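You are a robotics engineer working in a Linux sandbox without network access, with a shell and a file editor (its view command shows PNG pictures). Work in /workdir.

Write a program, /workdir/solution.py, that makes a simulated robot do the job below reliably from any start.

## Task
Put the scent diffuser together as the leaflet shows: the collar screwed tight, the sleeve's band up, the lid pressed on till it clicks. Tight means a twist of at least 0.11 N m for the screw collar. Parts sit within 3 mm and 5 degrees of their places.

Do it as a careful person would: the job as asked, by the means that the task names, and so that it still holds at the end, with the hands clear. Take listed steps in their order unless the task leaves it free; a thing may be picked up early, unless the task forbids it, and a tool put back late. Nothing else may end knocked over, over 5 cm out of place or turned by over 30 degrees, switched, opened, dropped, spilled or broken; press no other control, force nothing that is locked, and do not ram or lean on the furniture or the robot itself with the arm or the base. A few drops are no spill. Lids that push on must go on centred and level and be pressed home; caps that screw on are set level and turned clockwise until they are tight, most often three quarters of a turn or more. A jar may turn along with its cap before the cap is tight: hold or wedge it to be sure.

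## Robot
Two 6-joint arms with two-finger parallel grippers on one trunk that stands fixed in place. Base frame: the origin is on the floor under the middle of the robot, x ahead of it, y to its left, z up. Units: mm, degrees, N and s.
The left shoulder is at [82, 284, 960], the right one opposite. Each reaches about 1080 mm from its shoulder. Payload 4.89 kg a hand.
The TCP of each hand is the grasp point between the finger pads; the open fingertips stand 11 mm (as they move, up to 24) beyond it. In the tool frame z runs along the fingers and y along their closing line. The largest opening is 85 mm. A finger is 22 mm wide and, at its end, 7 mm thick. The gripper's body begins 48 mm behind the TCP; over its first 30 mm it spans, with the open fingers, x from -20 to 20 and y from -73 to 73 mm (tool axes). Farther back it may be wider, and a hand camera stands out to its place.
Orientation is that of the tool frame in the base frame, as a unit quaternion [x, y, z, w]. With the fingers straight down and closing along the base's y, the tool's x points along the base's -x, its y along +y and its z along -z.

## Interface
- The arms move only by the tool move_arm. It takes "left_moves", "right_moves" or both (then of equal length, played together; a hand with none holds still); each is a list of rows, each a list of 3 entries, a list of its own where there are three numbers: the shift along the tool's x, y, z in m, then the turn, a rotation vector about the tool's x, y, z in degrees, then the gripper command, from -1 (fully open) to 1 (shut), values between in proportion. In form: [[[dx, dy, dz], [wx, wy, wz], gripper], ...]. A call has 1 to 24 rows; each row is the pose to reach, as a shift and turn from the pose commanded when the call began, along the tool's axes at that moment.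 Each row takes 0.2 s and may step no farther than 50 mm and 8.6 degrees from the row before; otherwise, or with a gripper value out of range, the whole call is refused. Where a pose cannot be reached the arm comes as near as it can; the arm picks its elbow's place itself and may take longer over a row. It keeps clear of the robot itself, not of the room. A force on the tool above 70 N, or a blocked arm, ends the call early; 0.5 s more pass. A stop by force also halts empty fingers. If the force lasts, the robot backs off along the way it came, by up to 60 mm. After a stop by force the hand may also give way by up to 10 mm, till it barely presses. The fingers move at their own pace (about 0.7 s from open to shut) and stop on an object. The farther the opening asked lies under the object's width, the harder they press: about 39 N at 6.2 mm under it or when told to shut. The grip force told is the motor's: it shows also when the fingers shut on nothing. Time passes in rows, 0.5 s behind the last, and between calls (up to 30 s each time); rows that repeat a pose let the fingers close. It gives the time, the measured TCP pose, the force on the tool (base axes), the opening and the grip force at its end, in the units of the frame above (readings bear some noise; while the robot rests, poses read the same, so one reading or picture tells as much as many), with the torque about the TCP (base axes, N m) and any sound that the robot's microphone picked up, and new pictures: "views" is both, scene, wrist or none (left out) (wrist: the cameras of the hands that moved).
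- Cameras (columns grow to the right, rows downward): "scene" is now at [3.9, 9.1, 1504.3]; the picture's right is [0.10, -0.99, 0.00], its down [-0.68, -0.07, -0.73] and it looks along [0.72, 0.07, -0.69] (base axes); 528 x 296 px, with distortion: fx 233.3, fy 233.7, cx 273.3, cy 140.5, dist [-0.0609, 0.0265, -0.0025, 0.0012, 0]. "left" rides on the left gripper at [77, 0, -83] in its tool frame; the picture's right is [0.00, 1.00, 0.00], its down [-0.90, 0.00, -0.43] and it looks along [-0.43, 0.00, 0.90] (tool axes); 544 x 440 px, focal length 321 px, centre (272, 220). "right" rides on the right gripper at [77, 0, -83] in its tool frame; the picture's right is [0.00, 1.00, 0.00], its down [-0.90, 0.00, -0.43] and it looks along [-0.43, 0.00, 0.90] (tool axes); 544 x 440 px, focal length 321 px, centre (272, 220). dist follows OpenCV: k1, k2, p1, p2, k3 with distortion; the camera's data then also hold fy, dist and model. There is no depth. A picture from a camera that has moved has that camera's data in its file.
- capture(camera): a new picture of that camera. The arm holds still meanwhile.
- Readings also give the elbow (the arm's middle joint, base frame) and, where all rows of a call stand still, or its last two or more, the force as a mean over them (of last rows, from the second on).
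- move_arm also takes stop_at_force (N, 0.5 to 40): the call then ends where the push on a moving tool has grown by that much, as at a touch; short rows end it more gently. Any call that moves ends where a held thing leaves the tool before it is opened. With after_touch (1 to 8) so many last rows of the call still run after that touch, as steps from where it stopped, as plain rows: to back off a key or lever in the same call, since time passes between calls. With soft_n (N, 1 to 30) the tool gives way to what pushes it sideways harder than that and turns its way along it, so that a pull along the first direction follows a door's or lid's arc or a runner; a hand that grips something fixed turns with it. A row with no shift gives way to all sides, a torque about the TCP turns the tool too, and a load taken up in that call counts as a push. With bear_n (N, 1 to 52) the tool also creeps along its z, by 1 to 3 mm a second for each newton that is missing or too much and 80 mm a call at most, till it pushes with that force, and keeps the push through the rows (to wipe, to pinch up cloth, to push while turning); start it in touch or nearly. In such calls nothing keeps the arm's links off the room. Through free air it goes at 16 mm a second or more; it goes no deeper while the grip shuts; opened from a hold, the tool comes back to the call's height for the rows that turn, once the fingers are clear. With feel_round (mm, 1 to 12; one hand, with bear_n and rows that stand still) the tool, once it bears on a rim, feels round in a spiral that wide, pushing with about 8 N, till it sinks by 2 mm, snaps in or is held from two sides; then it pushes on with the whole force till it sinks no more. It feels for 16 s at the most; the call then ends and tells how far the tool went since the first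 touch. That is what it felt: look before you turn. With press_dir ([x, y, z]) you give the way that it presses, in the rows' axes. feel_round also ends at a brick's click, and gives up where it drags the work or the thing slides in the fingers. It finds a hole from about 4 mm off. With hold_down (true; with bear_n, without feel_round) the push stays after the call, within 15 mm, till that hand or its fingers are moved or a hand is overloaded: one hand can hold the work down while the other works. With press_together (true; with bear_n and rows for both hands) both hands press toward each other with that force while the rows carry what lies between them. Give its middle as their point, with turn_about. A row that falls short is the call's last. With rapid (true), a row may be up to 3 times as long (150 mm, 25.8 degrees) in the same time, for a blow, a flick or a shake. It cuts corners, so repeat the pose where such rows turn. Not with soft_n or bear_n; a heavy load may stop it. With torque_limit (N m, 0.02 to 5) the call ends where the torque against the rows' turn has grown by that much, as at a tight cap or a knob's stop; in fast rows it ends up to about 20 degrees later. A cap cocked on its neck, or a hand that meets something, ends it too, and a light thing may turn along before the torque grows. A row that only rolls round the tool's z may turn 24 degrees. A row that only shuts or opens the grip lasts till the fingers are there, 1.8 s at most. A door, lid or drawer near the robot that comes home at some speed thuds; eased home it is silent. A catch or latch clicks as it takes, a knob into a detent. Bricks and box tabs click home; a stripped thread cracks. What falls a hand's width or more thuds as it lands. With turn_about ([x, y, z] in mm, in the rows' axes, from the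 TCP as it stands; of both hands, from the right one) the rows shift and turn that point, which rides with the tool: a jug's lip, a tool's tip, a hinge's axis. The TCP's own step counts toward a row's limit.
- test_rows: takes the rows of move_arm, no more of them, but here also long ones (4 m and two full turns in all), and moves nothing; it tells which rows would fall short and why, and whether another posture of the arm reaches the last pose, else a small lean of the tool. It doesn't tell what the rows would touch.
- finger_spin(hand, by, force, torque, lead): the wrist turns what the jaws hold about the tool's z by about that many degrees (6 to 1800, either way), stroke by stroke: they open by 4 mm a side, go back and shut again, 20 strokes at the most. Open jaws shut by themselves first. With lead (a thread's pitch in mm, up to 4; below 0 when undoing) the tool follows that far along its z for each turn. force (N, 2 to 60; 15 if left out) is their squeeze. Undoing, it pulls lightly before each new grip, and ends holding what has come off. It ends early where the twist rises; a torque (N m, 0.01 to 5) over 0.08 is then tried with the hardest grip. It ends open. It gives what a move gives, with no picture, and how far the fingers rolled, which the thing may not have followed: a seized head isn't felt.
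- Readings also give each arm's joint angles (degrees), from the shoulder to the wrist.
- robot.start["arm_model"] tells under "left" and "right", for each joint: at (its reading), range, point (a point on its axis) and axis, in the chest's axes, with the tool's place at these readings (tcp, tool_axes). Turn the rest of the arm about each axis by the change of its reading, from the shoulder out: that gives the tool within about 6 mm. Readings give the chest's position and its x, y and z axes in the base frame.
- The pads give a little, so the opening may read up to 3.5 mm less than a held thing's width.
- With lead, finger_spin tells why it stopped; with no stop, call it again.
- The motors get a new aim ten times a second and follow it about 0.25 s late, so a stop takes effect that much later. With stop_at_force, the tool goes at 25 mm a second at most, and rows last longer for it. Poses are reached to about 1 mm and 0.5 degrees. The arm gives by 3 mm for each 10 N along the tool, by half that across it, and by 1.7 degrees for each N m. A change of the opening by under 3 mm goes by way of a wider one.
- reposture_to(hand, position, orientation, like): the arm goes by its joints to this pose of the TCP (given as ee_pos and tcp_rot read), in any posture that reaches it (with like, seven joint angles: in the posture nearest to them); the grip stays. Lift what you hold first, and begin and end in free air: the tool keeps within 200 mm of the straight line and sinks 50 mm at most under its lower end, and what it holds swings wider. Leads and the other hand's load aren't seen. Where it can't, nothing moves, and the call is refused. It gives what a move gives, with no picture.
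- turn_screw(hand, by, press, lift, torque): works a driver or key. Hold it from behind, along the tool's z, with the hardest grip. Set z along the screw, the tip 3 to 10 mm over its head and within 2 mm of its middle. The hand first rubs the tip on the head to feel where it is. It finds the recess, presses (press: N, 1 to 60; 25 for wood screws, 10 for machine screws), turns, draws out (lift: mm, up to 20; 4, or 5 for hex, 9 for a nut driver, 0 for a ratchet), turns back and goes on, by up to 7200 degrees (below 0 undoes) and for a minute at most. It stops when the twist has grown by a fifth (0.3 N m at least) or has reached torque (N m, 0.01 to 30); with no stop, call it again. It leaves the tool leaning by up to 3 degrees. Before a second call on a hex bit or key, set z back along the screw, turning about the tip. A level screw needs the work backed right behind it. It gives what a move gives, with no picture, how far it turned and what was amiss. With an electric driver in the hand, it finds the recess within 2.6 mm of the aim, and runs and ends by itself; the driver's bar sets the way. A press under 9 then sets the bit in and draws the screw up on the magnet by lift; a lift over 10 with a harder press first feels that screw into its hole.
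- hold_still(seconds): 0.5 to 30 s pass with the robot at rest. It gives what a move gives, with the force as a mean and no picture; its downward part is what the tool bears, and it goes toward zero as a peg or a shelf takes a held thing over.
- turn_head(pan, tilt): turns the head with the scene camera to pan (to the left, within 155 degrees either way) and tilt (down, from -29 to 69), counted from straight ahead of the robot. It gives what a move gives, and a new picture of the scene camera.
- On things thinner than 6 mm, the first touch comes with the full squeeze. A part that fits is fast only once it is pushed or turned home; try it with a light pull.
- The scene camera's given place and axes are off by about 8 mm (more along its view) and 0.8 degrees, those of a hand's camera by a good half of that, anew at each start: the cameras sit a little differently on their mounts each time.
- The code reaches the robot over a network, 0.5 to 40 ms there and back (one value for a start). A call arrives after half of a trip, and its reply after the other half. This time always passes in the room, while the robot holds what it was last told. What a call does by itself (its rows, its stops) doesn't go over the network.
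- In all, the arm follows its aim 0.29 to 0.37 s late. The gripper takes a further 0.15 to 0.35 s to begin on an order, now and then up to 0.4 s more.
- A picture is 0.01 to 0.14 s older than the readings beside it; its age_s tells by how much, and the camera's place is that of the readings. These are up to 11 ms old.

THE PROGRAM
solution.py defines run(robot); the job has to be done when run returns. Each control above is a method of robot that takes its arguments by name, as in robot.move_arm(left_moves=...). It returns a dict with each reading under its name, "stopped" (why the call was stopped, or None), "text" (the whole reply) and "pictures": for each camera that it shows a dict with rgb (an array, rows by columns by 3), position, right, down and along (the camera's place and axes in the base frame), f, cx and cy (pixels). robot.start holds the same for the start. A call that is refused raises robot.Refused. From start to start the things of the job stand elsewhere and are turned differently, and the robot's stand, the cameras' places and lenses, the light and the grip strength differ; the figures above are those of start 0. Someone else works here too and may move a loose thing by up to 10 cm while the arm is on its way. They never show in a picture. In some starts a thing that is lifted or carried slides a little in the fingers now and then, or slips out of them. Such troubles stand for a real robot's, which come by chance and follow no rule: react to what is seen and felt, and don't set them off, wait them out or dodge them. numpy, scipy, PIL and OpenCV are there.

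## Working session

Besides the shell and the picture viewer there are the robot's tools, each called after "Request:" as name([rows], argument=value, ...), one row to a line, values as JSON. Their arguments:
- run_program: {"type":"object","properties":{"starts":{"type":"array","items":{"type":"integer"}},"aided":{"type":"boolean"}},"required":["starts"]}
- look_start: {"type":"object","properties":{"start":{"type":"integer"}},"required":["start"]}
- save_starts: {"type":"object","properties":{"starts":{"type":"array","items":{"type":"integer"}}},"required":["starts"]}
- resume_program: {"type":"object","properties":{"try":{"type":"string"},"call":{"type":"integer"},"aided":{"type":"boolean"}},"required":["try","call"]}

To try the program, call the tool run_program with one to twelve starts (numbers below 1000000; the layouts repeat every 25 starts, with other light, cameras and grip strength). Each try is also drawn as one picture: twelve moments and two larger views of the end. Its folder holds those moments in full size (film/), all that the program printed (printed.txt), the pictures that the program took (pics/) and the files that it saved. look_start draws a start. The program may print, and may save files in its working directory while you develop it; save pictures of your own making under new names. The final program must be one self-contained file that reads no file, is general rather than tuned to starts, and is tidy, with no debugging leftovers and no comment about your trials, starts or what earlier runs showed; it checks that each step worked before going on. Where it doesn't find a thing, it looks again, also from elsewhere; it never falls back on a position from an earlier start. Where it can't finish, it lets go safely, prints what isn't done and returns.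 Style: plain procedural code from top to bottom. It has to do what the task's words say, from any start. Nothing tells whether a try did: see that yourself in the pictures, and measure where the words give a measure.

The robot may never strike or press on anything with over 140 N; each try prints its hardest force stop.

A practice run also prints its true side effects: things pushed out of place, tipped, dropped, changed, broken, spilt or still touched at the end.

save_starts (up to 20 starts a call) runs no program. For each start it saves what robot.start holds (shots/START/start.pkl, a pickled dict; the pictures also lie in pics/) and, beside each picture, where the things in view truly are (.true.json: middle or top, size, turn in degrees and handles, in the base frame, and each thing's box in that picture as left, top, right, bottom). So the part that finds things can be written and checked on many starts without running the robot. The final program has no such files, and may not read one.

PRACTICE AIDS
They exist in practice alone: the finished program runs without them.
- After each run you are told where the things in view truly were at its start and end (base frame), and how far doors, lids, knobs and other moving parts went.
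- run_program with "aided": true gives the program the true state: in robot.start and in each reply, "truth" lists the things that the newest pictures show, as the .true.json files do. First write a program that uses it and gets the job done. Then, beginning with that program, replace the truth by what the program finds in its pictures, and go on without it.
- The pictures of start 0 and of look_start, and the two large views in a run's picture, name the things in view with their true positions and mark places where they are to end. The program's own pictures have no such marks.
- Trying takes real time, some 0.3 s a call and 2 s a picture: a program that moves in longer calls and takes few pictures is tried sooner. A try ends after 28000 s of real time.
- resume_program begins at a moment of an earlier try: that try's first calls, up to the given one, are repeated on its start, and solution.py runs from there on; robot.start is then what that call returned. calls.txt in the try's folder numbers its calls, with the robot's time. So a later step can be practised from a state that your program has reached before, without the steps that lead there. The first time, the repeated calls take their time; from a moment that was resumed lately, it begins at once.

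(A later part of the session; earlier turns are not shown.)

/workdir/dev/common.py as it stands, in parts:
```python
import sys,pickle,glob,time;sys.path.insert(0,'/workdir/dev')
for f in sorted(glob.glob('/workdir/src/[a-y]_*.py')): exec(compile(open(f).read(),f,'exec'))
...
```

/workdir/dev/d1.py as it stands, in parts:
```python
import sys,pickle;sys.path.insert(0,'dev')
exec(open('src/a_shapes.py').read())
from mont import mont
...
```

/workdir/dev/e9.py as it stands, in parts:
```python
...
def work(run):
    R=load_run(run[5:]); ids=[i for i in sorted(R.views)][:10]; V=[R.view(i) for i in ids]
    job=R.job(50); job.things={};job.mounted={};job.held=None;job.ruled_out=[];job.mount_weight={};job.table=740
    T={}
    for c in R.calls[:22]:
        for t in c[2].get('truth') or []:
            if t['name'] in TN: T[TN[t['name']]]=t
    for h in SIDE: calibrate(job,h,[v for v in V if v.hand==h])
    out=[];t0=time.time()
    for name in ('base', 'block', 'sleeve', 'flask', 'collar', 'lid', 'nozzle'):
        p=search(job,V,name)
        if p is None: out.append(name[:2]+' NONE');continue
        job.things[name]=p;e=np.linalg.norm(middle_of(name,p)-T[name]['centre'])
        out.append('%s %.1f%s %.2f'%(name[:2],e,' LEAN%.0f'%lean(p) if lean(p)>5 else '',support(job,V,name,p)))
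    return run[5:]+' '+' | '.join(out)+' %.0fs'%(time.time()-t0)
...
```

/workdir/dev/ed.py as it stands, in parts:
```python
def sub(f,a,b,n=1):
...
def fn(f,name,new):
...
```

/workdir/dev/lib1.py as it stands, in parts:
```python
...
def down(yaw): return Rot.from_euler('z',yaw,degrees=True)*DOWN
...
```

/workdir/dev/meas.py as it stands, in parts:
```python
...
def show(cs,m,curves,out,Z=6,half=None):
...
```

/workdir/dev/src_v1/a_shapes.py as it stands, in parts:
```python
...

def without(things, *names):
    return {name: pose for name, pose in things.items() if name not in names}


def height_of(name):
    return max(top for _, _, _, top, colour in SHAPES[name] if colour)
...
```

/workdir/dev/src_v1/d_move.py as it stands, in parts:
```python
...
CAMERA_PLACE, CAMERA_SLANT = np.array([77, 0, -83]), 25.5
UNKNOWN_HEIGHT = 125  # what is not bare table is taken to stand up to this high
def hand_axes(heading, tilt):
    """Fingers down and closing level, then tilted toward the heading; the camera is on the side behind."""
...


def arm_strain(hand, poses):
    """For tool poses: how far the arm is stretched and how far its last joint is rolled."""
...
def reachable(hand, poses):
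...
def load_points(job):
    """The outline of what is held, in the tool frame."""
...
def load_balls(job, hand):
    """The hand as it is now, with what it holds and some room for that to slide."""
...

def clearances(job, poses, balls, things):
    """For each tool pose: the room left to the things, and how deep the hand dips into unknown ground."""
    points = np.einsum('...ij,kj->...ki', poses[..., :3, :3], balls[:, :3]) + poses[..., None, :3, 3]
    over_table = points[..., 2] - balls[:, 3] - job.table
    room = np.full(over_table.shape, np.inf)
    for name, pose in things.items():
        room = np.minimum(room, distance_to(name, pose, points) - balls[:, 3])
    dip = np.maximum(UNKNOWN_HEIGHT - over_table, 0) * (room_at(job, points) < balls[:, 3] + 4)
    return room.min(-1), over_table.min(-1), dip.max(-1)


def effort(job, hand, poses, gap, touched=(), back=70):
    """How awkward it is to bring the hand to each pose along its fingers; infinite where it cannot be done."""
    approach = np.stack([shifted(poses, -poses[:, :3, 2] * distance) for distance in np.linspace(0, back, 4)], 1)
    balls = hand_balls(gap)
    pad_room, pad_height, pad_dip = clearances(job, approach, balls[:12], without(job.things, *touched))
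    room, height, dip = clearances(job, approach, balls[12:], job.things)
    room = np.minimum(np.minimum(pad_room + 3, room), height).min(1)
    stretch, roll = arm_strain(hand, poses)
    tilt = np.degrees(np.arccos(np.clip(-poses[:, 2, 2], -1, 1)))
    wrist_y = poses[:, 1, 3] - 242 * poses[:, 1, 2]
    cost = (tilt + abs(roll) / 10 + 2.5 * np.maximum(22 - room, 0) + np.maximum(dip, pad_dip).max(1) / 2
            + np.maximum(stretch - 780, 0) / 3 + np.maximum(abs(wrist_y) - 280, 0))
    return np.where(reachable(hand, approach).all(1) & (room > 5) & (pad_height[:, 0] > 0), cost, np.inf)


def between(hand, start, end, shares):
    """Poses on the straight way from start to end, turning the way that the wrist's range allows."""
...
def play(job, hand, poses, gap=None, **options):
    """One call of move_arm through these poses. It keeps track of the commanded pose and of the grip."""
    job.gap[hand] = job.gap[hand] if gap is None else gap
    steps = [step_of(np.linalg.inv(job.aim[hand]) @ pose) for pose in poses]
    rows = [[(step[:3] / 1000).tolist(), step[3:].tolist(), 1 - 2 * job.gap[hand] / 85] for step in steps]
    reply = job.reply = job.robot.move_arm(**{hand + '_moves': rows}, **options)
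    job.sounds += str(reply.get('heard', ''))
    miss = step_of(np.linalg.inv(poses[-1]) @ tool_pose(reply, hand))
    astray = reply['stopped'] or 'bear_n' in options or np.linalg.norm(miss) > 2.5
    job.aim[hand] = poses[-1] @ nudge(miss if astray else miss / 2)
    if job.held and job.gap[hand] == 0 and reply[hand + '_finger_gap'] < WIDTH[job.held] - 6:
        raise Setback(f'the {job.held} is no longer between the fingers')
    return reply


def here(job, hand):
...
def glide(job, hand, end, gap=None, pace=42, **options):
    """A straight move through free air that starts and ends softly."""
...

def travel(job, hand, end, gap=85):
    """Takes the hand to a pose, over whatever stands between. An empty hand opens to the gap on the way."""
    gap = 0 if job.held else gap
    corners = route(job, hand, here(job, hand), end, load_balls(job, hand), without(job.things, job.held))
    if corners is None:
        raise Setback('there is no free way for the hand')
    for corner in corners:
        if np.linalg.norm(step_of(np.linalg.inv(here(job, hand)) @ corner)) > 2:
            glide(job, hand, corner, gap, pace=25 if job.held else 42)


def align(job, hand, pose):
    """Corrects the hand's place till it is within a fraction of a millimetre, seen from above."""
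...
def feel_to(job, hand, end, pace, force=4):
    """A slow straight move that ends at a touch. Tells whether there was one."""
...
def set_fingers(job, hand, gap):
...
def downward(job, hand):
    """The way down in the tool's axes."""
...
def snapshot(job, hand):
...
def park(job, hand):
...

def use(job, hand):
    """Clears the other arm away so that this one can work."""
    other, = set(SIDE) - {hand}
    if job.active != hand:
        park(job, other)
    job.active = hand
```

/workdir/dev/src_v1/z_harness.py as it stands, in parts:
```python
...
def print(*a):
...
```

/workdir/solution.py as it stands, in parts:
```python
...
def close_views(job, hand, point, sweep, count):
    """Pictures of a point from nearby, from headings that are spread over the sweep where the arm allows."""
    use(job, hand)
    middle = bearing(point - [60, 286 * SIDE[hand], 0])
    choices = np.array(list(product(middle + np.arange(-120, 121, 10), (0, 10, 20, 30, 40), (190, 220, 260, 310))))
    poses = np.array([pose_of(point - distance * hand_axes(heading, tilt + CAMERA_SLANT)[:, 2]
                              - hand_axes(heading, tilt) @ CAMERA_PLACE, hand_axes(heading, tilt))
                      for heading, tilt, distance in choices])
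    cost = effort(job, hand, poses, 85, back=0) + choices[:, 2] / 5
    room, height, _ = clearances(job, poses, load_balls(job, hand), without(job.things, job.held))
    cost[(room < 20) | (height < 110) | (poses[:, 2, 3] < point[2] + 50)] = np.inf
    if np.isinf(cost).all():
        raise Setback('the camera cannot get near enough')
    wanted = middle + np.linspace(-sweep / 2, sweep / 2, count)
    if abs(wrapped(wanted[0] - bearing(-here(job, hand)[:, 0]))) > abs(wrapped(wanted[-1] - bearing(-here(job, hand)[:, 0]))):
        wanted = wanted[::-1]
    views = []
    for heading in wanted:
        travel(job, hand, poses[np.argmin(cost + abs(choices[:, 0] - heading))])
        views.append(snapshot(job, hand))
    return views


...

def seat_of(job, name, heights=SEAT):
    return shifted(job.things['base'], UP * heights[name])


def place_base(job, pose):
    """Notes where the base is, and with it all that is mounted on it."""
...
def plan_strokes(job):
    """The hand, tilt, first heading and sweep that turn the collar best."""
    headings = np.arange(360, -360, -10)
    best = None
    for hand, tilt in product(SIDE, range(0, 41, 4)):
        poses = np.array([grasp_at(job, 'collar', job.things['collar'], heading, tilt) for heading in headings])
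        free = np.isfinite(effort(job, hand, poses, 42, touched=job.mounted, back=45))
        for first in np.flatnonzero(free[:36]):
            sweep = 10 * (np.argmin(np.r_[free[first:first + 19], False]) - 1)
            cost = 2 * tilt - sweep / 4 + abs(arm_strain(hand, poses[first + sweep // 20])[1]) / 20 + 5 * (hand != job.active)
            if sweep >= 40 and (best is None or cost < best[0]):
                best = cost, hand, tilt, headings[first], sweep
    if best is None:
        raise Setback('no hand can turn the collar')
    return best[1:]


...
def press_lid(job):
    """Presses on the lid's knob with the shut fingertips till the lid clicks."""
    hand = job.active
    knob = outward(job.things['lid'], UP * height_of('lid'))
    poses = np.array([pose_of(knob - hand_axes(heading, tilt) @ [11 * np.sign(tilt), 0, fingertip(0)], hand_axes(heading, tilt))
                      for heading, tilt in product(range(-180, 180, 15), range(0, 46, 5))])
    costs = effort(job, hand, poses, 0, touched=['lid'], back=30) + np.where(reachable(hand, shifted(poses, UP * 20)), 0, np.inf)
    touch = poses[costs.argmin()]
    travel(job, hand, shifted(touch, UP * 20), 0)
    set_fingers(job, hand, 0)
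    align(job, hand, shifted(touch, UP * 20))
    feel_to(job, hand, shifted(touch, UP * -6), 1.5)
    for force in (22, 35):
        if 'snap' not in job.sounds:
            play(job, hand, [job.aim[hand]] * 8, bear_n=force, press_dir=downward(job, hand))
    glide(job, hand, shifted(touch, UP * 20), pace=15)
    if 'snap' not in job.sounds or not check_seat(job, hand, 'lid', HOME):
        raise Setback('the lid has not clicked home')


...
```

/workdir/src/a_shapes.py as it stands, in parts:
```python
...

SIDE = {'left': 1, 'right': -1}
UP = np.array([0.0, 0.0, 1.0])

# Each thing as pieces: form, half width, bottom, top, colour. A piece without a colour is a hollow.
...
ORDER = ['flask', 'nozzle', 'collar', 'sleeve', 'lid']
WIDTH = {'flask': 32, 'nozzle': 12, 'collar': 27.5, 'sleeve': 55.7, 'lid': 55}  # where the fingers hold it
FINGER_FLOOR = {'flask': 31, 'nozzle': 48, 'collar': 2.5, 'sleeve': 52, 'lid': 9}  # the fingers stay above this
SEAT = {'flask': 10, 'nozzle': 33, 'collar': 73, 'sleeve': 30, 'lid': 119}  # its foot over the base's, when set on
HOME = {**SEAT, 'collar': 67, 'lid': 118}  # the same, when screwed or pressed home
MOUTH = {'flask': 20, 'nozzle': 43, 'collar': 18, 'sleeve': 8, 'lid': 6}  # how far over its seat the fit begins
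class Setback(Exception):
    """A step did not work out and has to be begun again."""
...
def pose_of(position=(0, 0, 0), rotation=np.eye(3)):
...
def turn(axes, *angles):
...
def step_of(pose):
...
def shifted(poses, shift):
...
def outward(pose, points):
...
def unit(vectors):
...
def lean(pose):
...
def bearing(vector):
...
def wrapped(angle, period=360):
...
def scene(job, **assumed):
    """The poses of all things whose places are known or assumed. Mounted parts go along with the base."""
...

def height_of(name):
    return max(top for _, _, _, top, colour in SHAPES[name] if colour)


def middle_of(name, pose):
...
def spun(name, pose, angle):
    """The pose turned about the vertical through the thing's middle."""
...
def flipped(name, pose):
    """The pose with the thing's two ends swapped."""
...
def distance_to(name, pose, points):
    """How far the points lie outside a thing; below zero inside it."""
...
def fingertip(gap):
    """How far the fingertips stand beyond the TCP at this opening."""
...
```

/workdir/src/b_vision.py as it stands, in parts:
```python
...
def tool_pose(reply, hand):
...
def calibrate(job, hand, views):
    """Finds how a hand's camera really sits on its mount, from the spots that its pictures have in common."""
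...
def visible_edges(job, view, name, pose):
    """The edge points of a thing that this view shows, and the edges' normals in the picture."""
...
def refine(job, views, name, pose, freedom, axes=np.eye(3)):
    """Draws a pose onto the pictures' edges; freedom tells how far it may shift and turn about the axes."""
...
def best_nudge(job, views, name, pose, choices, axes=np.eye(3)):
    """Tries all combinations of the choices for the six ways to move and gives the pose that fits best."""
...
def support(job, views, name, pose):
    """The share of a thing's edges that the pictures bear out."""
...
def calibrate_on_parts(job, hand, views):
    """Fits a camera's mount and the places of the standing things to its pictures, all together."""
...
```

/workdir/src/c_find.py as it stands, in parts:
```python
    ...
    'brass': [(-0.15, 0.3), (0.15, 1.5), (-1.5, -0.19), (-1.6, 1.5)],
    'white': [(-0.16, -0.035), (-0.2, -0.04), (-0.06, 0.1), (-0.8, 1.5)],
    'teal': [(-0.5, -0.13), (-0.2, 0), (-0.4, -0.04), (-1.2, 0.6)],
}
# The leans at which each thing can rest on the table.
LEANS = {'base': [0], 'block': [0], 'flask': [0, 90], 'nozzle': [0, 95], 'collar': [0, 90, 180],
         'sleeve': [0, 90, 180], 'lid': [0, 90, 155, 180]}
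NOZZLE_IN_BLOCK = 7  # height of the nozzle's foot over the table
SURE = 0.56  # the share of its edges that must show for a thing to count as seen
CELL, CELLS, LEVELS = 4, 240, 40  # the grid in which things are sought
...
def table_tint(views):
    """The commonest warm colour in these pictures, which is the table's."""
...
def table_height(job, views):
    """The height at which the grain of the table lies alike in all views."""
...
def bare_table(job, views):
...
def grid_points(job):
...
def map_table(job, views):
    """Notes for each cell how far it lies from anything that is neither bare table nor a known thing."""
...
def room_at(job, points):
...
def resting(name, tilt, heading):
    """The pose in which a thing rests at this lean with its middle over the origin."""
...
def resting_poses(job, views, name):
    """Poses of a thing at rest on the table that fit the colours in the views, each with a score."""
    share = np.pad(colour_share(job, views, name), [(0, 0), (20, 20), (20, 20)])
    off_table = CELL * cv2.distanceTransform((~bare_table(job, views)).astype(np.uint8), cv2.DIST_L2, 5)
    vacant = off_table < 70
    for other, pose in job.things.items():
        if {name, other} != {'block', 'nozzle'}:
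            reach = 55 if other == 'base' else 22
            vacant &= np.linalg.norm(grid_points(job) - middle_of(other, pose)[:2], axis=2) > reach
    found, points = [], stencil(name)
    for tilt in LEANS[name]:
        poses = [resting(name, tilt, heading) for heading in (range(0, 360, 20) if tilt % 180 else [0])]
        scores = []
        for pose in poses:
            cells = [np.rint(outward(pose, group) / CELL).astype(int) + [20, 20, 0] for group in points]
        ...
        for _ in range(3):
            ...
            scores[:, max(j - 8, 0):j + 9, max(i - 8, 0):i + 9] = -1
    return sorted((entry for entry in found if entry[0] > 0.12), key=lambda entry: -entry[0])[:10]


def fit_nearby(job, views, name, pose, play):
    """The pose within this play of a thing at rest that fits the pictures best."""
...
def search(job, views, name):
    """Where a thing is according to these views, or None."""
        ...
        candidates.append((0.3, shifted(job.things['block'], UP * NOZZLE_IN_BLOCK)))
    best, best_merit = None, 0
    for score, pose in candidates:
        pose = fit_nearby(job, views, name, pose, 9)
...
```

```bash
cd /workdir && cat > src/e_look.py <<'E'


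# ---------------------------------------------------------------- looking

SEARCH_ORDER = ['base', 'block', 'sleeve', 'flask', 'collar', 'lid', 'nozzle']
OVERVIEW = [(-70, 0, 480), (-35, 22, 500), (-10, -12, 480), (15, 22, 500), (50, 0, 480)]  # heading, tilt, distance


def aimed_at(point, heading, tilt, distance):
    """The tool pose from which the hand's camera looks at a point."""
    axes = hand_axes(heading, tilt)
    return pose_of(point - distance * hand_axes(heading, tilt + CAMERA_SLANT)[:, 2] - axes @ CAMERA_PLACE, axes)


def survey(job, hand, spot):
    """Pictures of the table around a spot, from several sides."""
    use(job, hand)
    views = []
    for heading, tilt, distance in OVERVIEW:
        pose = aimed_at([*spot[:2], job.table], heading * SIDE[hand], tilt, distance)
        pose[:2, 3] = np.clip(pose[:2, 3], [380, -320], [900, 320])
        while not reachable(hand, pose) and pose[0, 3] > 380:
            pose = shifted(pose, [-15, 0, 0])
        if reachable(hand, pose):
            travel(job, hand, pose)
            views.append(snapshot(job, hand))
    return views


def close_views(job, hand, point, sweep, count):
    """Pictures of a point from nearby, from headings that are spread over the sweep where the arm allows."""
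    use(job, hand)
    middle = bearing(point - [60, 286 * SIDE[hand], 0])
    choices = np.array(list(product(middle + np.arange(-120, 121, 10), (0, 10, 20, 30, 40), (190, 220, 260, 310))))
    poses = np.array([aimed_at(point, *choice) for choice in choices])
    cost = effort(job, hand, poses, 85, back=0) + choices[:, 2] / 5
    room, height, _ = clearances(job, poses, load_balls(job, hand))
    cost[(room < 20) | (height < 110) | (poses[:, 2, 3] < point[2] + 50)] = np.inf
    if np.isinf(cost).all():
        raise Setback('the camera cannot get near enough')
    direction = np.sign(wrapped(middle - bearing(-here(job, hand)[:, 0]))) or 1
    views = []
    for heading in middle + direction * np.linspace(-sweep / 2, sweep / 2, count):
        travel(job, hand, poses[np.argmin(cost + abs(choices[:, 0] - heading))])
        views.append(snapshot(job, hand))
    return views


def measure(job, views, name, play):
    """A thing's pose as these views show it near its known place, or None if it is not there."""
    pose = fit_nearby(job, views, name, job.things[name], play)
    return pose if support(job, views, name, pose) > SURE else None


def gone(job, views, name):
    """Tells whether these views look onto a thing's known place and show that it is no longer there."""
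    pose = job.things[name]
    in_sight = sum(len(visible_edges(job, view, name, pose)[0]) for view in views) > 70
    return in_sight and support(job, views, name, fit_nearby(job, views, name, pose, 3)) < 0.42


def take_stock(job, views):
    """Forgets the things that have left their places and searches the views for all that are missing."""
    for name in [name for name in job.things if gone(job, views, name)]:
        del job.things[name]
    for name in SEARCH_ORDER:
        if name not in [*job.things, *job.mounted, job.held]:
            pose = search(job, views, name)
            if pose is not None:
                job.things[name] = pose


def seek(job, name):
    """Finds a thing and the base, looking again from further places as long as one of them does not show."""
    first = job.active
    second = first if job.held else OTHER[first]
    left, right = (job.spot + [60, 210 * side, 0] for side in (1, -1))
    for hand, spot in [(first, job.focus), (second, job.focus), (second, job.spot), (second, left), (second, right),
                       (first, right), (first, left), (first, job.spot - [170, 0, 0])]:
        take_stock(job, survey(job, hand, spot))
        if name in job.things and 'base' in job.things:
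            return
    raise Setback(f'the {name if "base" in job.things else "base"} was not found')


def get_bearings(job):
    """Surveys the table with both hands, finds the things and calibrates both cameras."""
    head = job.robot.start['pictures']['scene']
    views = {}
    for hand in SIDE:
        job.spot = head['position'] + np.multiply(head['along'], (job.table - head['position'][2]) / head['along'][2])
        job.corner = job.spot[:2] - CELL * CELLS / 2
        views[hand] = survey(job, hand, job.spot + job.setbacks * np.array([25, 25 * SIDE[hand], 0]))
        calibrate(job, hand, views[hand])
        job.tint[hand] = table_tint(views[hand])
        job.table = table_height(job, views[hand])
    job.things, job.focus = {}, job.spot
    take_stock(job, views['left'] + views['right'])
    map_table(job, views['left'] + views['right'])
    if 'base' not in job.things:
        seek(job, 'base')
    for hand in ('right', 'left'):
        nearest = min(job.things, key=lambda name: np.linalg.norm(job.things[name][:2, 3] - [60, 420 * SIDE[hand]]))
        point = (2 * middle_of('base', job.things['base']) + middle_of(nearest, job.things[nearest])) / 3
        calibrate_on_parts(job, hand, views[hand] + close_views(job, hand, point, 180, 4))
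        job.level[hand] = job.things['base'][2, 3]


def inspect(job, hand):
    """Measures the base from nearby with this hand's camera and gives the pictures."""
    for _ in range(3):
        if 'base' not in job.things:
            seek(job, 'base')
        base = job.things['base']
        base[2, 3] = job.level[hand]
        top = max(HOME.get(name, 0) + height_of(name) for name in ['base', *job.mounted])
        views = close_views(job, hand, outward(base, UP * (top / 2 + 10)), 80, 2)
        pose = measure(job, views, 'base', 7.5)
        if pose is not None:
            job.things['base'], job.measured_by = pose, hand
            return views
        job.focus = job.things.pop('base')[:3, 3]
    raise Setback('the base cannot be measured')
E
cat > src/f_job.py <<'E'


# ---------------------------------------------------------------- planning how to hold a part

RISE = 24  # how high over what is mounted a part is brought in


def grasp_at(job, name, pose, heading, tilt):
    """The tool pose that holds a part with the fingers as low on it as its seat allows."""
    axes = hand_axes(heading, tilt)
    along = -axes[:, 2] @ pose[:3, 2]
    height = FINGER_FLOOR[name] + 8 * abs(along) + 11 * np.sqrt(max(1 - along ** 2, 0))
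    point = outward(pose, UP * (height if along > -0.1 else min(height, height_of(name) - height)))
    point[2] = max(point[2], job.table + 2.5 + 8 * abs(axes[2, 2]) + 11 * abs(axes[2, 0]))
    return pose_of(point - axes[:, 2] * (fingertip(WIDTH[name]) - 8), axes)


def grasp_headings(name, pose):
    if 8 < lean(pose) < 172:
        return bearing(pose[:, 2]) + np.array([0, 180])
    return bearing(pose[:, 0]) + np.arange(0, 360, 90 if name == 'flask' else 15)


def equivalents(name, poses):
    """All the poses of a part that are as good as these, because they differ by a turn about its axis."""
    turns = [pose_of(rotation=turn('z', angle)) for angle in range(0, 360, 90 if name == 'flask' else 15)]
    return np.array([pose @ one for pose in poses for one in turns])


def entry_height(job, name):
    """How far over its seat a part just clears what is already mounted."""
    return max(HOME.get(other, 0) + height_of(other) for other in ['base', *job.mounted]) - SEAT[name]


def placing_effort(job, hand, name, places, rise, start):
    """How awkward it is to go from the start to each of the tool poses in which a part is set down."""
    cost = np.full(len(places), np.inf)
    fit = (places[:, 2, 2] < -0.15) & (abs(places[:, 2, 1]) < 0.3) & reachable(hand, shifted(places, UP * rise))
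    swing = abs(arm_strain(hand, places[fit])[1] - arm_strain(hand, start)[1])
    if fit.any():
        cost[fit] = (effort(job, hand, places[fit], WIDTH[name] + 14, touched=[name, 'base', *job.mounted], apart=name)
                     + swing / 15 + 100 * abs(places[fit, 2, 1]))
    return cost


def plan_transfer(job, name, pose, goals, rise):
    """The best hand and grasp that take a part from a pose to one of the goals, or None."""
    best = None
    angles = list(product(grasp_headings(name, pose), range(-70, 46, 5)))
    picks = np.array([grasp_at(job, name, pose, *pair) for pair in angles])
    goals = equivalents(name, goals)
    lift = max(goals[0, 2, 3] - pose[2, 3], 0) + rise
    for hand in SIDE:
        costs = effort(job, hand, picks, WIDTH[name] + 20, touched=[name], **{name: pose}) + 6 * (hand != job.active)
        costs[~reachable(hand, shifted(picks, UP * lift))] = np.inf
        for k in np.argsort(costs)[:np.isfinite(costs).sum()]:
            if best and costs[k] > best.cost:
                break
            places = goals @ np.linalg.inv(pose) @ picks[k]
            cost = costs[k] + placing_effort(job, hand, name, places, rise, picks[k]).min()
            if cost < (best.cost if best else np.inf):
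                best = SimpleNamespace(cost=cost, hand=hand, heading=angles[k][0], tilt=angles[k][1])
    return best


def plan_mounting(job, name, pose):
    return plan_transfer(job, name, pose, [seat_of(job, name)], entry_height(job, name) + RISE)


def roomy_spots(job, name):
    """Spots of the table, well apart from each other, where a part can be set down. The roomiest come first."""
    points = np.insert(grid_points(job)[::3, ::3].reshape(-1, 2), 2, job.table + 10, axis=1)
    room = np.min([room_at(job, points)] + [distance_to(other, pose, points)
                                            for other, pose in scene(job).items() if other != name], 0)
    merit = np.minimum(room, 110) - np.hypot(points[:, 0] - 620, points[:, 1]) / 10
    merit[room < height_of(name) / 2 + 25] = -np.inf
    spots = []
    while len(spots) < 6 and np.isfinite(merit).any():
        spots.append(points[merit.argmax()] - UP * 10)
        merit[np.linalg.norm(points - spots[-1], axis=1) < 50] = -np.inf
    return spots


def rests_at(name, spot):
    """The poses in which a part can be left at a spot of the table."""
    tilts = [96] if name == 'nozzle' else [0, 90]
    return [shifted(resting(name, tilt, heading), spot) for tilt in tilts for heading in range(0, 360, 30)]


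def plan_stopover(job, name):
    """For a part that no grasp takes to its seat: where to set it down so that one will, and how to get it there."""
    options = []
    for spot in roomy_spots(job, name):
        for rest in rests_at(name, spot):
            first = plan_transfer(job, name, job.things[name], [rest], RISE)
            second = first and plan_mounting(job, name, rest)
            if first:
                options.append((first.cost + (second.cost if second else 1000), first, rest))
        if any(cost < 250 for cost, _, _ in options):
            break
    if not options:
        raise Setback(f'no hand can take hold of the {name}')
    return min(options, key=lambda option: option[0])[1:]


# ---------------------------------------------------------------- picking and placing

HOVER = 70  # how far back along its fingers the hand stops for a last look


def centred(grasp):
    """A part's pose in the tool frame once the fingers have squared it up between them."""
    y, z = np.array([0.0, 1.0, 0.0]), unit(grasp[:3, 2] * [1, 0, 1])
    return pose_of(grasp[:3, 3] * [1, 0, 1], np.c_[np.cross(y, z), y, z])


def confirm(job, views, name):
    """Measures a part anew before it is taken, and checks that the tall things have kept their places."""
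    pose = measure(job, views, name, 6)
    if pose is None or gone(job, views[-1:], name):
        job.ruled_out.append((name, job.things[name]))
        raise Setback(f'the {name} is not where it was')
    job.things[name] = pose
    for other in job.things:
        if other != name and height_of(other) > 60 and gone(job, views, other):
            raise Setback(f'the {other} is not where it was')
    if name in ('collar', 'sleeve'):
        swapped = fit_nearby(job, views, name, flipped(name, pose), 1.5)
        if support(job, views, name, swapped) > support(job, views, name, pose) + 0.02:
            job.ruled_out.append((name, pose))
            raise Setback(f'the {name} lies the other way round')


def pick_up(job, name, plan):
    """Takes hold of a part after a close look at it."""
    hand, heading, tilt = plan.hand, plan.heading, plan.tilt
    job.focus = middle_of(name, job.things[name])
    views = close_views(job, hand, job.focus, 90, 2)
    confirm(job, views, name)
    grasp = grasp_at(job, name, job.things[name], heading, tilt)
    travel(job, hand, shifted(grasp, -HOVER * grasp[:3, 2]), WIDTH[name] + 20)
    confirm(job, views + [snapshot(job, hand)], name)
    pose = job.things[name]
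    if name == 'flask' or 8 < lean(pose) < 172:
        heading = min(grasp_headings(name, pose), key=lambda other: abs(wrapped(other - heading)))
    grasp = grasp_at(job, name, pose, heading, tilt)
    if feel_to(job, hand, shifted(grasp, -6 * grasp[:3, 2]), 4.5) or feel_to(job, hand, grasp, 2):
        if np.linalg.norm((here(job, hand) - grasp)[:3, 3]) > 3:
            raise Setback(f'the hand met something on its way to the {name}')
    align(job, hand, grasp)
    if abs(set_fingers(job, hand, 0) - WIDTH[name]) > 3:
        raise Setback(f'the fingers did not close on the {name} as they should')
    job.held, job.grasp = name, centred(np.linalg.inv(here(job, hand)) @ job.things.pop(name))
    job.ruled_out, job.sounds = [], ''


def follow_slide(job, view):
    """Measures how the part now sits in the fingers. Tells whether it has slid."""
    name, axes, old = job.held, view.tool[:3, :3], view.tool @ job.grasp
    wide, near, across = np.arange(-20, 20.1, 1), np.arange(-2, 2.1, 0.5), [-0.8, 0, 0.8]
    kept = best_nudge(job, [view], name, old, [near[2:-2], across, near[2:-2], [0], [0], [0]], axes)
    new = best_nudge(job, [view], name, old, [wide, across, wide + 5, [0], [0], [0]], axes)
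    new = best_nudge(job, [view], name, new, [near, across, near, [0], [0], [0]], axes)
    slid = support(job, [view], name, new) > support(job, [view], name, kept) + 0.07
    if slid:
        job.grasp = centred(np.linalg.inv(view.tool) @ refine(job, [view], name, new, [3, 0.5, 3, 0, 0, 0], axes))
        view.load = load_points(job)
    return slid


def carry(job, hand, goals, rise):
    """Brings the held part to a little above the handiest of the goals and gives that one."""
    places = equivalents(job.held, goals) @ np.linalg.inv(job.grasp)
    costs = placing_effort(job, hand, job.held, places, rise, here(job, hand))
    if np.isinf(costs).all():
        raise Setback(f'the {job.held} cannot be brought to its place')
    travel(job, hand, shifted(places[costs.argmin()], UP * rise))
    return places[costs.argmin()] @ job.grasp


def target_of(job, name):
    """Where a part is to be set. The nozzle and the collar follow the flask's neck."""
    seat = seat_of(job, name)
    if name in ('nozzle', 'collar'):
        seat[:2, 3] = outward(scene(job)['flask'], UP * height_of('flask'))[:2]
    return seat


def lower(job, hand, name, goal):
    """One go at lowering the held part into its seat from above it. Tells whether it got there."""
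    place = goal @ np.linalg.inv(job.grasp)
    mouth = shifted(place, UP * (MOUTH[name] + 4))
    align(job, hand, shifted(place, UP * (here(job, hand) - place)[2, 3]))
    touched = feel_to(job, hand, mouth, 3.5)
    if follow_slide(job, snapshot(job, hand)):
        return False
    if not touched:
        align(job, hand, mouth)
        if MOUTH[name] < 25 or not feel_to(job, hand, shifted(place, UP * 8), 2.5):
            feel_to(job, hand, shifted(place, UP * -6), 1.3)
    for options in ({}, {'feel_round': 3}):
        if (here(job, hand) - place)[2, 3] > 2:
            play(job, hand, [job.aim[hand]] * 6, bear_n=7, press_dir=downward(job, hand), **options)
            if (here(job, hand) - place)[2, 3] < 3.5:
                break
    return abs((here(job, hand) - place)[2, 3]) < 3.5


def insert(job, hand, name):
    """Carries the held part to its seat and sets it in, beginning again from above where that fails."""
    failures, inspected = 0, False
    for _ in range(8):
        goal = carry(job, hand, [target_of(job, name)], entry_height(job, name) + RISE)
        view = snapshot(job, hand)
        if follow_slide(job, view):
            continue
        base = measure(job, [view], 'base', 3)
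        if not inspected and (base is None or np.linalg.norm((base - job.things['base'])[:2, 3]) > 1.5):
            inspected = bool(inspect(job, hand))
            continue
        if lower(job, hand, name, goal):
            return
        failures, inspected = failures + 1, False
        if failures == 3:
            break
    raise Setback(f'the {name} does not go in')


def let_go(job, hand):
    """Opens the fingers and draws the hand back along them."""
    if job.held:
        job.things[job.held] = here(job, hand) @ job.grasp
    job.held = None
    set_fingers(job, hand, min(job.reply[hand + '_finger_gap'] + 14, 85))
    glide(job, hand, shifted(job.aim[hand], -HOVER * job.aim[hand][:3, 2]), pace=20)


def set_down(job, hand, goals):
    """Leaves the held part at rest in one of these poses."""
    goal = carry(job, hand, goals, RISE + (MOUTH['nozzle'] if job.held == 'nozzle' else 0))
    follow_slide(job, snapshot(job, hand))
    place = goal @ np.linalg.inv(job.grasp)
    align(job, hand, shifted(place, UP * (here(job, hand) - place)[2, 3]))
    if not feel_to(job, hand, shifted(place, UP * 6), 3):
        feel_to(job, hand, shifted(place, UP * -12), 1.3, force=3)
    let_go(job, hand)


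def sits(job, name, pose, heights=SEAT):
    """Tells whether a part in this pose is centred and level on the base, and at least as deep as the heights say."""
    miss = middle_of(name, pose) - middle_of(name, seat_of(job, name, heights))
    return np.hypot(*miss[:2]) < 3 and HOME[name] - heights[name] - 3 < miss[2] < 3 and lean(pose) < 5


def check_seat(job, hand, name, heights=SEAT):
    """Looks whether a part sits as it should and notes it as mounted if so."""
    views = inspect(job, hand)
    near = np.arange(-3, 3.1, 1)
    pose = best_nudge(job, views, name, seat_of(job, name), [near, near, np.arange(-8, 9, 1), [0], [0], [0]])
    pose = refine(job, views, name, pose, [2, 2, 2, 1, 1, 2])
    if support(job, views, name, pose) < SURE - 0.06 or not sits(job, name, pose, heights):
        raise Setback(f'the {name} does not sit as it should')
    job.things.pop(name, None)
    job.mounted[name] = np.linalg.inv(job.things['base']) @ pose


def mount(job, name):
    """Takes a part from wherever it is and sets it on its seat."""
    if name not in job.things or 'base' not in job.things:
        seek(job, name)
    if sits(job, name, job.things[name]):
        return check_seat(job, job.active, name)
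    for _ in range(4):
        plan = plan_mounting(job, name, job.things[name])
        if plan:
            break
        plan, rest = plan_stopover(job, name)
        pick_up(job, name, plan)
        set_down(job, plan.hand, [rest])
    else:
        raise Setback(f'no hand can bring the {name} to its place')
    if job.measured_by != plan.hand:
        inspect(job, plan.hand)
    pick_up(job, name, plan)
    insert(job, plan.hand, name)
    let_go(job, plan.hand)
    check_seat(job, plan.hand, name)


# ---------------------------------------------------------------- screwing and pressing

TIGHT = 0.11  # N m


def plan_strokes(job, collar):
    """The hand, tilt, first heading and sweep that turn the collar best."""
    headings = np.arange(360, -360, -10)
    best = None
    for hand, tilt in product(SIDE, range(0, 41, 4)):
        poses = np.array([grasp_at(job, 'collar', collar, heading, tilt) for heading in headings])
        free = np.isfinite(effort(job, hand, poses, 42, touched=job.mounted, back=45))
        for first in np.flatnonzero(free[:36]):
            sweep = 10 * (np.argmin(np.r_[free[first:first + 19], False]) - 1)
            roll = abs(arm_strain(hand, poses[first + sweep // 20])[1])
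            cost = 2 * tilt - sweep / 4 + roll / 20 + 5 * (hand != job.active)
            if sweep >= 40 and (best is None or cost < best[0]):
                best = cost, hand, tilt, headings[first], sweep
    if best is None:
        raise Setback('no hand can turn the collar')
    return best[1:]


def turn_collar(job, hand, collar, sweep, rate, torque):
    """Turns the hand clockwise about the collar, pressing down so that the base stays put."""
    poses = [spun('collar', collar, -angle) @ np.linalg.inv(collar) @ job.aim[hand]
             for angle in np.linspace(0, sweep, int(np.ceil(sweep / rate)) + 1)[1:]]
    return play(job, hand, poses, bear_n=8, press_dir=downward(job, hand), torque_limit=torque)


def bears_twist(job, hand, collar):
    """Turns the collar on by small steps. Tells whether it resists with well over the twist that counts as tight."""
    twists = []
    for _ in range(12):
        twists.append(turn_collar(job, hand, collar, 2, 1, 0.4)[hand + '_wrist_torque'][2])
        if len(twists) > 4 and np.mean(twists[-4:]) > TIGHT + 0.08:
            return True
    return np.mean(twists[-6:]) > TIGHT + 0.035


def tighten(job):
    """Screws the collar down stroke by stroke till it is tight."""
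    if job.measured_by is None:
        check_seat(job, job.active, 'collar')
    hand, tilt, heading, sweep = plan_strokes(job, scene(job)['collar'])
    if job.measured_by != hand:
        check_seat(job, hand, 'collar')
    collar = pose_of(scene(job)['collar'][:3, 3])
    grasp = grasp_at(job, 'collar', collar, heading, tilt)
    travel(job, hand, shifted(grasp, -45 * grasp[:3, 2]), 42)
    if feel_to(job, hand, grasp, 4):
        raise Setback('the hand met something on its way to the collar')
    snug = False
    for _ in range(1800 // sweep):
        align(job, hand, grasp)
        if abs(set_fingers(job, hand, 0) - WIDTH['collar']) > 3:
            raise Setback('the fingers did not close on the collar as they should')
        if snug and bears_twist(job, hand, collar):
            break
        snug = not snug and turn_collar(job, hand, collar, sweep, 8, TIGHT)['stopped']
        lowest = grasp_at(job, 'collar', seat_of(job, 'collar', HOME), heading, tilt)[2, 3]
        grasp[2, 3] = max(here(job, hand)[2, 3], lowest)
        set_fingers(job, hand, 42)
        glide(job, hand, grasp)
    else:
        raise Setback('the collar does not get tight')
    let_go(job, hand)
    check_seat(job, hand, 'collar', HOME)


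def press_lid(job):
    """Presses on the lid's knob with the shut fingertips till the lid clicks."""
    hand = job.active
    if job.measured_by != hand:
        check_seat(job, hand, 'lid')
    knob = outward(scene(job)['lid'], UP * height_of('lid'))
    choices = [(hand_axes(heading, tilt), [11 * np.sign(tilt), 0, fingertip(0)])
               for heading, tilt in product(range(-180, 180, 15), range(0, 46, 5))]
    poses = np.array([pose_of(knob - axes @ tip, axes) for axes, tip in choices])
    costs = effort(job, hand, poses, 0, touched=['lid'], back=30)
    costs[~reachable(hand, shifted(poses, UP * 20))] = np.inf
    above = shifted(poses[costs.argmin()], UP * 20)
    travel(job, hand, above, 0)
    set_fingers(job, hand, 0)
    align(job, hand, above)
    if not feel_to(job, hand, shifted(above, UP * -27), 1.5):
        raise Setback('the fingers did not meet the lid')
    for force in (24, 32, 42):
        play(job, hand, [job.aim[hand]] * 8, bear_n=force, press_dir=downward(job, hand))
        if 'snap' in job.sounds:
            break
    glide(job, hand, above, pace=15)
    if 'snap' not in job.sounds:
        raise Setback('the lid has not clicked')
    check_seat(job, hand, 'lid', HOME)


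# ---------------------------------------------------------------- the job

def free_hand(job):
    """Gets the working hand empty and clear. What it holds is first set down."""
    hand, name = job.active, job.held
    if name:
        rests = [rest for spot in roomy_spots(job, name) for rest in rests_at(name, spot)]
        if name == 'nozzle' and 'block' in job.things:
            rests.append(shifted(job.things['block'], UP * NOZZLE_IN_BLOCK))
        if succeeds(job, set_down, hand, rests):
            return
    if job.held:
        feel_to(job, hand, shifted(job.aim[hand], UP * (job.table - here(job, hand)[2, 3])), 3)
    let_go(job, hand)


def succeeds(job, step, *arguments):
    try:
        step(job, *arguments)
    except (Setback, job.robot.Refused) as setback:
        print('Setback:', setback)
        return False
    return True


def persevere(job, step, *parts):
    """Tries a step till it works. After a setback the hand is freed and the part and the base are looked at anew."""
    for job.setbacks in range(8):
        if succeeds(job, step, *parts):
            return True
        succeeds(job, free_hand)
        job.measured_by = None
        for name in parts:
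            job.things.pop(name, None)
    return False


def run(robot):
    aim = {hand: tool_pose(robot.start, hand) for hand in SIDE}
    job = SimpleNamespace(
        robot=robot, reply=robot.start, aim=aim, gap={hand: 85 for hand in SIDE}, active=None, sounds='', setbacks=0,
        mount={hand: np.eye(4) for hand in SIDE}, mount_weight={}, tint={}, level={}, measured_by=None,
        table=np.mean([pose[2, 3] for pose in aim.values()]) - 300, room=np.zeros((CELLS, CELLS)),
        things={}, mounted={}, ruled_out=[], held=None, grasp=None)
    steps = [('find the parts', get_bearings), ('set the flask in', mount, 'flask'),
             ('set the nozzle in', mount, 'nozzle'), ('set the collar on', mount, 'collar'),
             ('screw the collar tight', tighten), ('set the sleeve on', mount, 'sleeve'),
             ('set the lid on', mount, 'lid'), ('press the lid home', press_lid)]
    while steps and persevere(job, *steps[0][1:]):
        steps.pop(0)
    succeeds(job, park, job.active)
    print('Not done: ' + ', '.join(step[0] for step in steps) if steps else 'The diffuser is put together.')
E
cat > dev/e4.py <<'E'
import sys,re; sys.path.insert(0,'/workdir/dev')
from ed import *
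sub('a_shapes.py',"SIDE = {'left': 1, 'right': -1}\n","SIDE = {'left': 1, 'right': -1}\nOTHER = {'left': 'right', 'right': 'left'}\n")
sub('a_shapes.py',"def height_of(",'''def seat_of(job, name, heights=SEAT):
    return shifted(job.things['base'], UP * heights[name])


def height_of(''')
F='d_move.py'
fn(F,'clearances','''def clearances(job, poses, balls, things):
    """For each tool pose: the room left to the things, the height over the table and the dip into unknown ground."""
    points = np.einsum('...ij,kj->...ki', poses[..., :3, :3], balls[:, :3]) + poses[..., None, :3, 3]
    over_table = points[..., 2] - balls[:, 3] - job.table
    room = np.full(over_table.shape, np.inf)
    for name, pose in things.items():
        room = np.minimum(room, distance_to(name, pose, points) - balls[:, 3])
    dip = np.maximum(UNKNOWN_HEIGHT - over_table, 0) * (room_at(job, points) < balls[:, 3] + 4)
    return room.min(-1), over_table.min(-1), dip.max(-1)
''')
sub(F,"def effort(job, hand, poses, gap, touched=(), back=70):","def effort(job, hand, poses, gap, things, touched=(), back=70):")
sub(F,"    pad_room, pad_height, pad_dip = clearances(job, approach, balls[:12], without(job.things, *touched))\n    room, height, dip = clearances(job, approach, balls[12:], job.things)","    pad_room, pad_height, pad_dip = clearances(job, approach, balls[:12], without(things, *touched))\n    room, height, dip = clearances(job, approach, balls[12:], things)")
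sub('a_shapes.py',"def seat_of(",'''def without(things, *names):
    return {name: pose for name, pose in things.items() if name not in names}


def seat_of(''')
fn(F,'route','''def climb(hand, pose, level, pull):
    """Two corners that lead up from a pose: straight up as far as the arm reaches, then drawn toward the shoulder."""
    column = shifted([pose] * 12, np.outer(np.linspace(0, max(level - pose[2, 3], 0), 12), UP))
    inward_way = unit(np.r_[[60, 286 * SIDE[hand]] - pose[:2, 3], 0])
    return [column[np.flatnonzero(np.r_[True, reachable(hand, column[1:])])[-1]], shifted(column[-1], pull * inward_way)]


def route(job, hand, start, end):
    """The corners of the lowest way from start to end that clears everything."""
    balls, things = load_balls(job, hand), scene(job)
    for pull, rise in product((0, 40, 100), np.r_[-1000, 0:240:8]):
        level = max(start[2, 3], end[2, 3]) + rise
        corners = climb(hand, start, level, pull) + climb(hand, end, level, pull)[::-1]
        poses = np.vstack([between(hand, corners[k], corners[k + 1], np.linspace(0, 1, count))[0]
                           for k, count in enumerate((8, 40, 8))])
        room, height, dip = clearances(job, poses, balls, things)
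        if min(room.min(), height.min()) > 12 and dip.max() < 65 and reachable(hand, poses[9:]).all():
            return corners + [end]
    raise Setback('there is no free way for the hand')
''')
fn(F,'travel','''def travel(job, hand, end, gap=85):
    """Takes the hand to a pose, over whatever stands between. An empty hand opens to the gap on the way."""
    for corner in route(job, hand, here(job, hand), end):
        if np.linalg.norm(step_of(np.linalg.inv(here(job, hand)) @ corner)) > 2:
            glide(job, hand, corner, 0 if job.held else gap, pace=20 if job.held else 42)
''')
sub(F,'''    if job.held and job.gap[hand] == 0 and reply[hand + '_finger_gap'] < WIDTH[job.held] - 6:
        raise Setback(f'the {job.held} is no longer between the fingers')
''','''    if job.held and (reply[hand + '_finger_gap'] < 6 or 'left the tool' in str(reply['stopped'])):
        name, job.held, job.focus = job.held, None, here(job, hand)[:3, 3]
        raise Setback(f'the {name} is no longer between the fingers')
''')
fn(F,'use','''def use(job, hand):
    """Clears the other arm away so that this one can work."""
    if job.active != hand:
        park(job, OTHER[hand])
    job.active = hand
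''')
sub('e_look.py',"effort(job, hand, poses, 85, back=0)","effort(job, hand, poses, 85, scene(job), back=0)")
sub('e_look.py',"clearances(job, poses, load_balls(job, hand))","clearances(job, poses, load_balls(job, hand), scene(job))")
F='f_job.py'
sub(F,"""    if fit.any():
        cost[fit] = (effort(job, hand, places[fit], WIDTH[name] + 14, touched=[name, 'base', *job.mounted], apart=name)
                     + swing / 15 + 100 * abs(places[fit, 2, 1]))
""","""    if fit.any():
        cost[fit] = effort(job, hand, places[fit], WIDTH[name] + 14, without(scene(job), name), ['base', *job.mounted])
        cost[fit] += swing / 15 + 100 * abs(places[fit, 2, 1])
""")
sub(F,"costs = effort(job, hand, picks, WIDTH[name] + 20, touched=[name], **{name: pose}) + 6 * (hand != job.active)","costs = effort(job, hand, picks, WIDTH[name] + 20, scene(job, **{name: pose}), [name]) + 6 * (hand != job.active)")
sub(F,"effort(job, hand, poses, 42, touched=job.mounted, back=45)","effort(job, hand, poses, 42, scene(job), job.mounted, back=45)")
sub(F,"effort(job, hand, poses, 0, touched=['lid'], back=30)","effort(job, hand, poses, 0, scene(job), ['lid'], back=30)")
F='c_find.py'
sub(F,"'white': [(-0.16, -0.035), (-0.2, -0.04), (-0.06, 0.1), (-0.8, 1.5)],","'white': [(-0.24, -0.03), (-0.3, -0.035), (-0.12, 0.15), (-1.0, 1.5)],")
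sub(F,"    'teal': [(-0.5, -0.13), (-0.2, 0), (-0.4, -0.04), (-1.2, 0.6)],\n","")
sub(F,"'nozzle': [0, 95]","'nozzle': [0, 96]")
sub(F,"""    off_table = CELL * cv2.distanceTransform((~bare_table(job, views)).astype(np.uint8), cv2.DIST_L2, 5)
    vacant = off_table < 70
""","""    ground = (bare_table(job, views) | (job.room > 0)).astype(np.float32)
    vacant = np.minimum(2 * cv2.GaussianBlur(ground, (0, 0), 45 / CELL), 1)
""")
sub(F,"vacant &= np.linalg","vacant *= np.linalg")
sub(F,"""    return sorted((entry for entry in found if entry[0] > 0.12), key=lambda entry: -entry[0])[:10]""","""    return [(score, pose) for score, pose in found if score > 0.1]""")
sub(F,"""    best, best_merit = None, 0
""","""    if name == ORDER[min(len(job.mounted), 4)] and 'base' in job.things:
        candidates.append((0.3, seat_of(job, name)))
    best, best_merit = None, 0
""")
E
python3 dev/e4.py && sed -i "s/job.things={};job.mounted={}/job.things={};job.room=np.zeros((240,240));job.mounted={}/" dev/e9.py && OMP_NUM_THREADS=1 python3 dev/e9.py 014_start6 015_start2[679] 015_start32 015_start30
```

```text
014_start6 ba 1.8 0.77 | bl 1.3 0.62 | sl 2.2 0.87 | fl 1.3 0.77 | co 2.0 0.89 | li 2.1 0.75 | no 1.3 0.77 39s
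015_start26 ba 1.8 0.80 | bl 1.8 0.71 | sl 6.6 0.79 | fl 0.8 0.80 | co 2.0 0.87 | li NONE | no 2.6 0.78 34s
015_start27 ba 0.6 0.78 | bl 2.8 0.60 | sl 1.1 0.88 | fl 1.5 0.80 | co 0.3 0.92 | li 0.7 0.73 | no 2.3 0.75 39s
015_start29 ba 1.5 0.77 | bl 1.9 0.61 | sl 0.5 0.86 | fl 1.8 0.77 | co 1.4 0.90 | li 1.2 0.70 | no 1.5 0.76 38s
015_start30 ba 0.9 0.79 | bl 3.1 0.73 | sl 2.6 0.83 | fl 1.6 0.82 | co 2.9 0.91 | li 2.9 0.73 | no 2.4 0.72 31s
015_start32 ba 1.3 0.78 | bl 1.0 0.75 | sl 0.9 0.87 | fl 0.6 0.83 | co 0.5 0.86 | li 1.0 0.72 | no 0.7 0.73 33s
```

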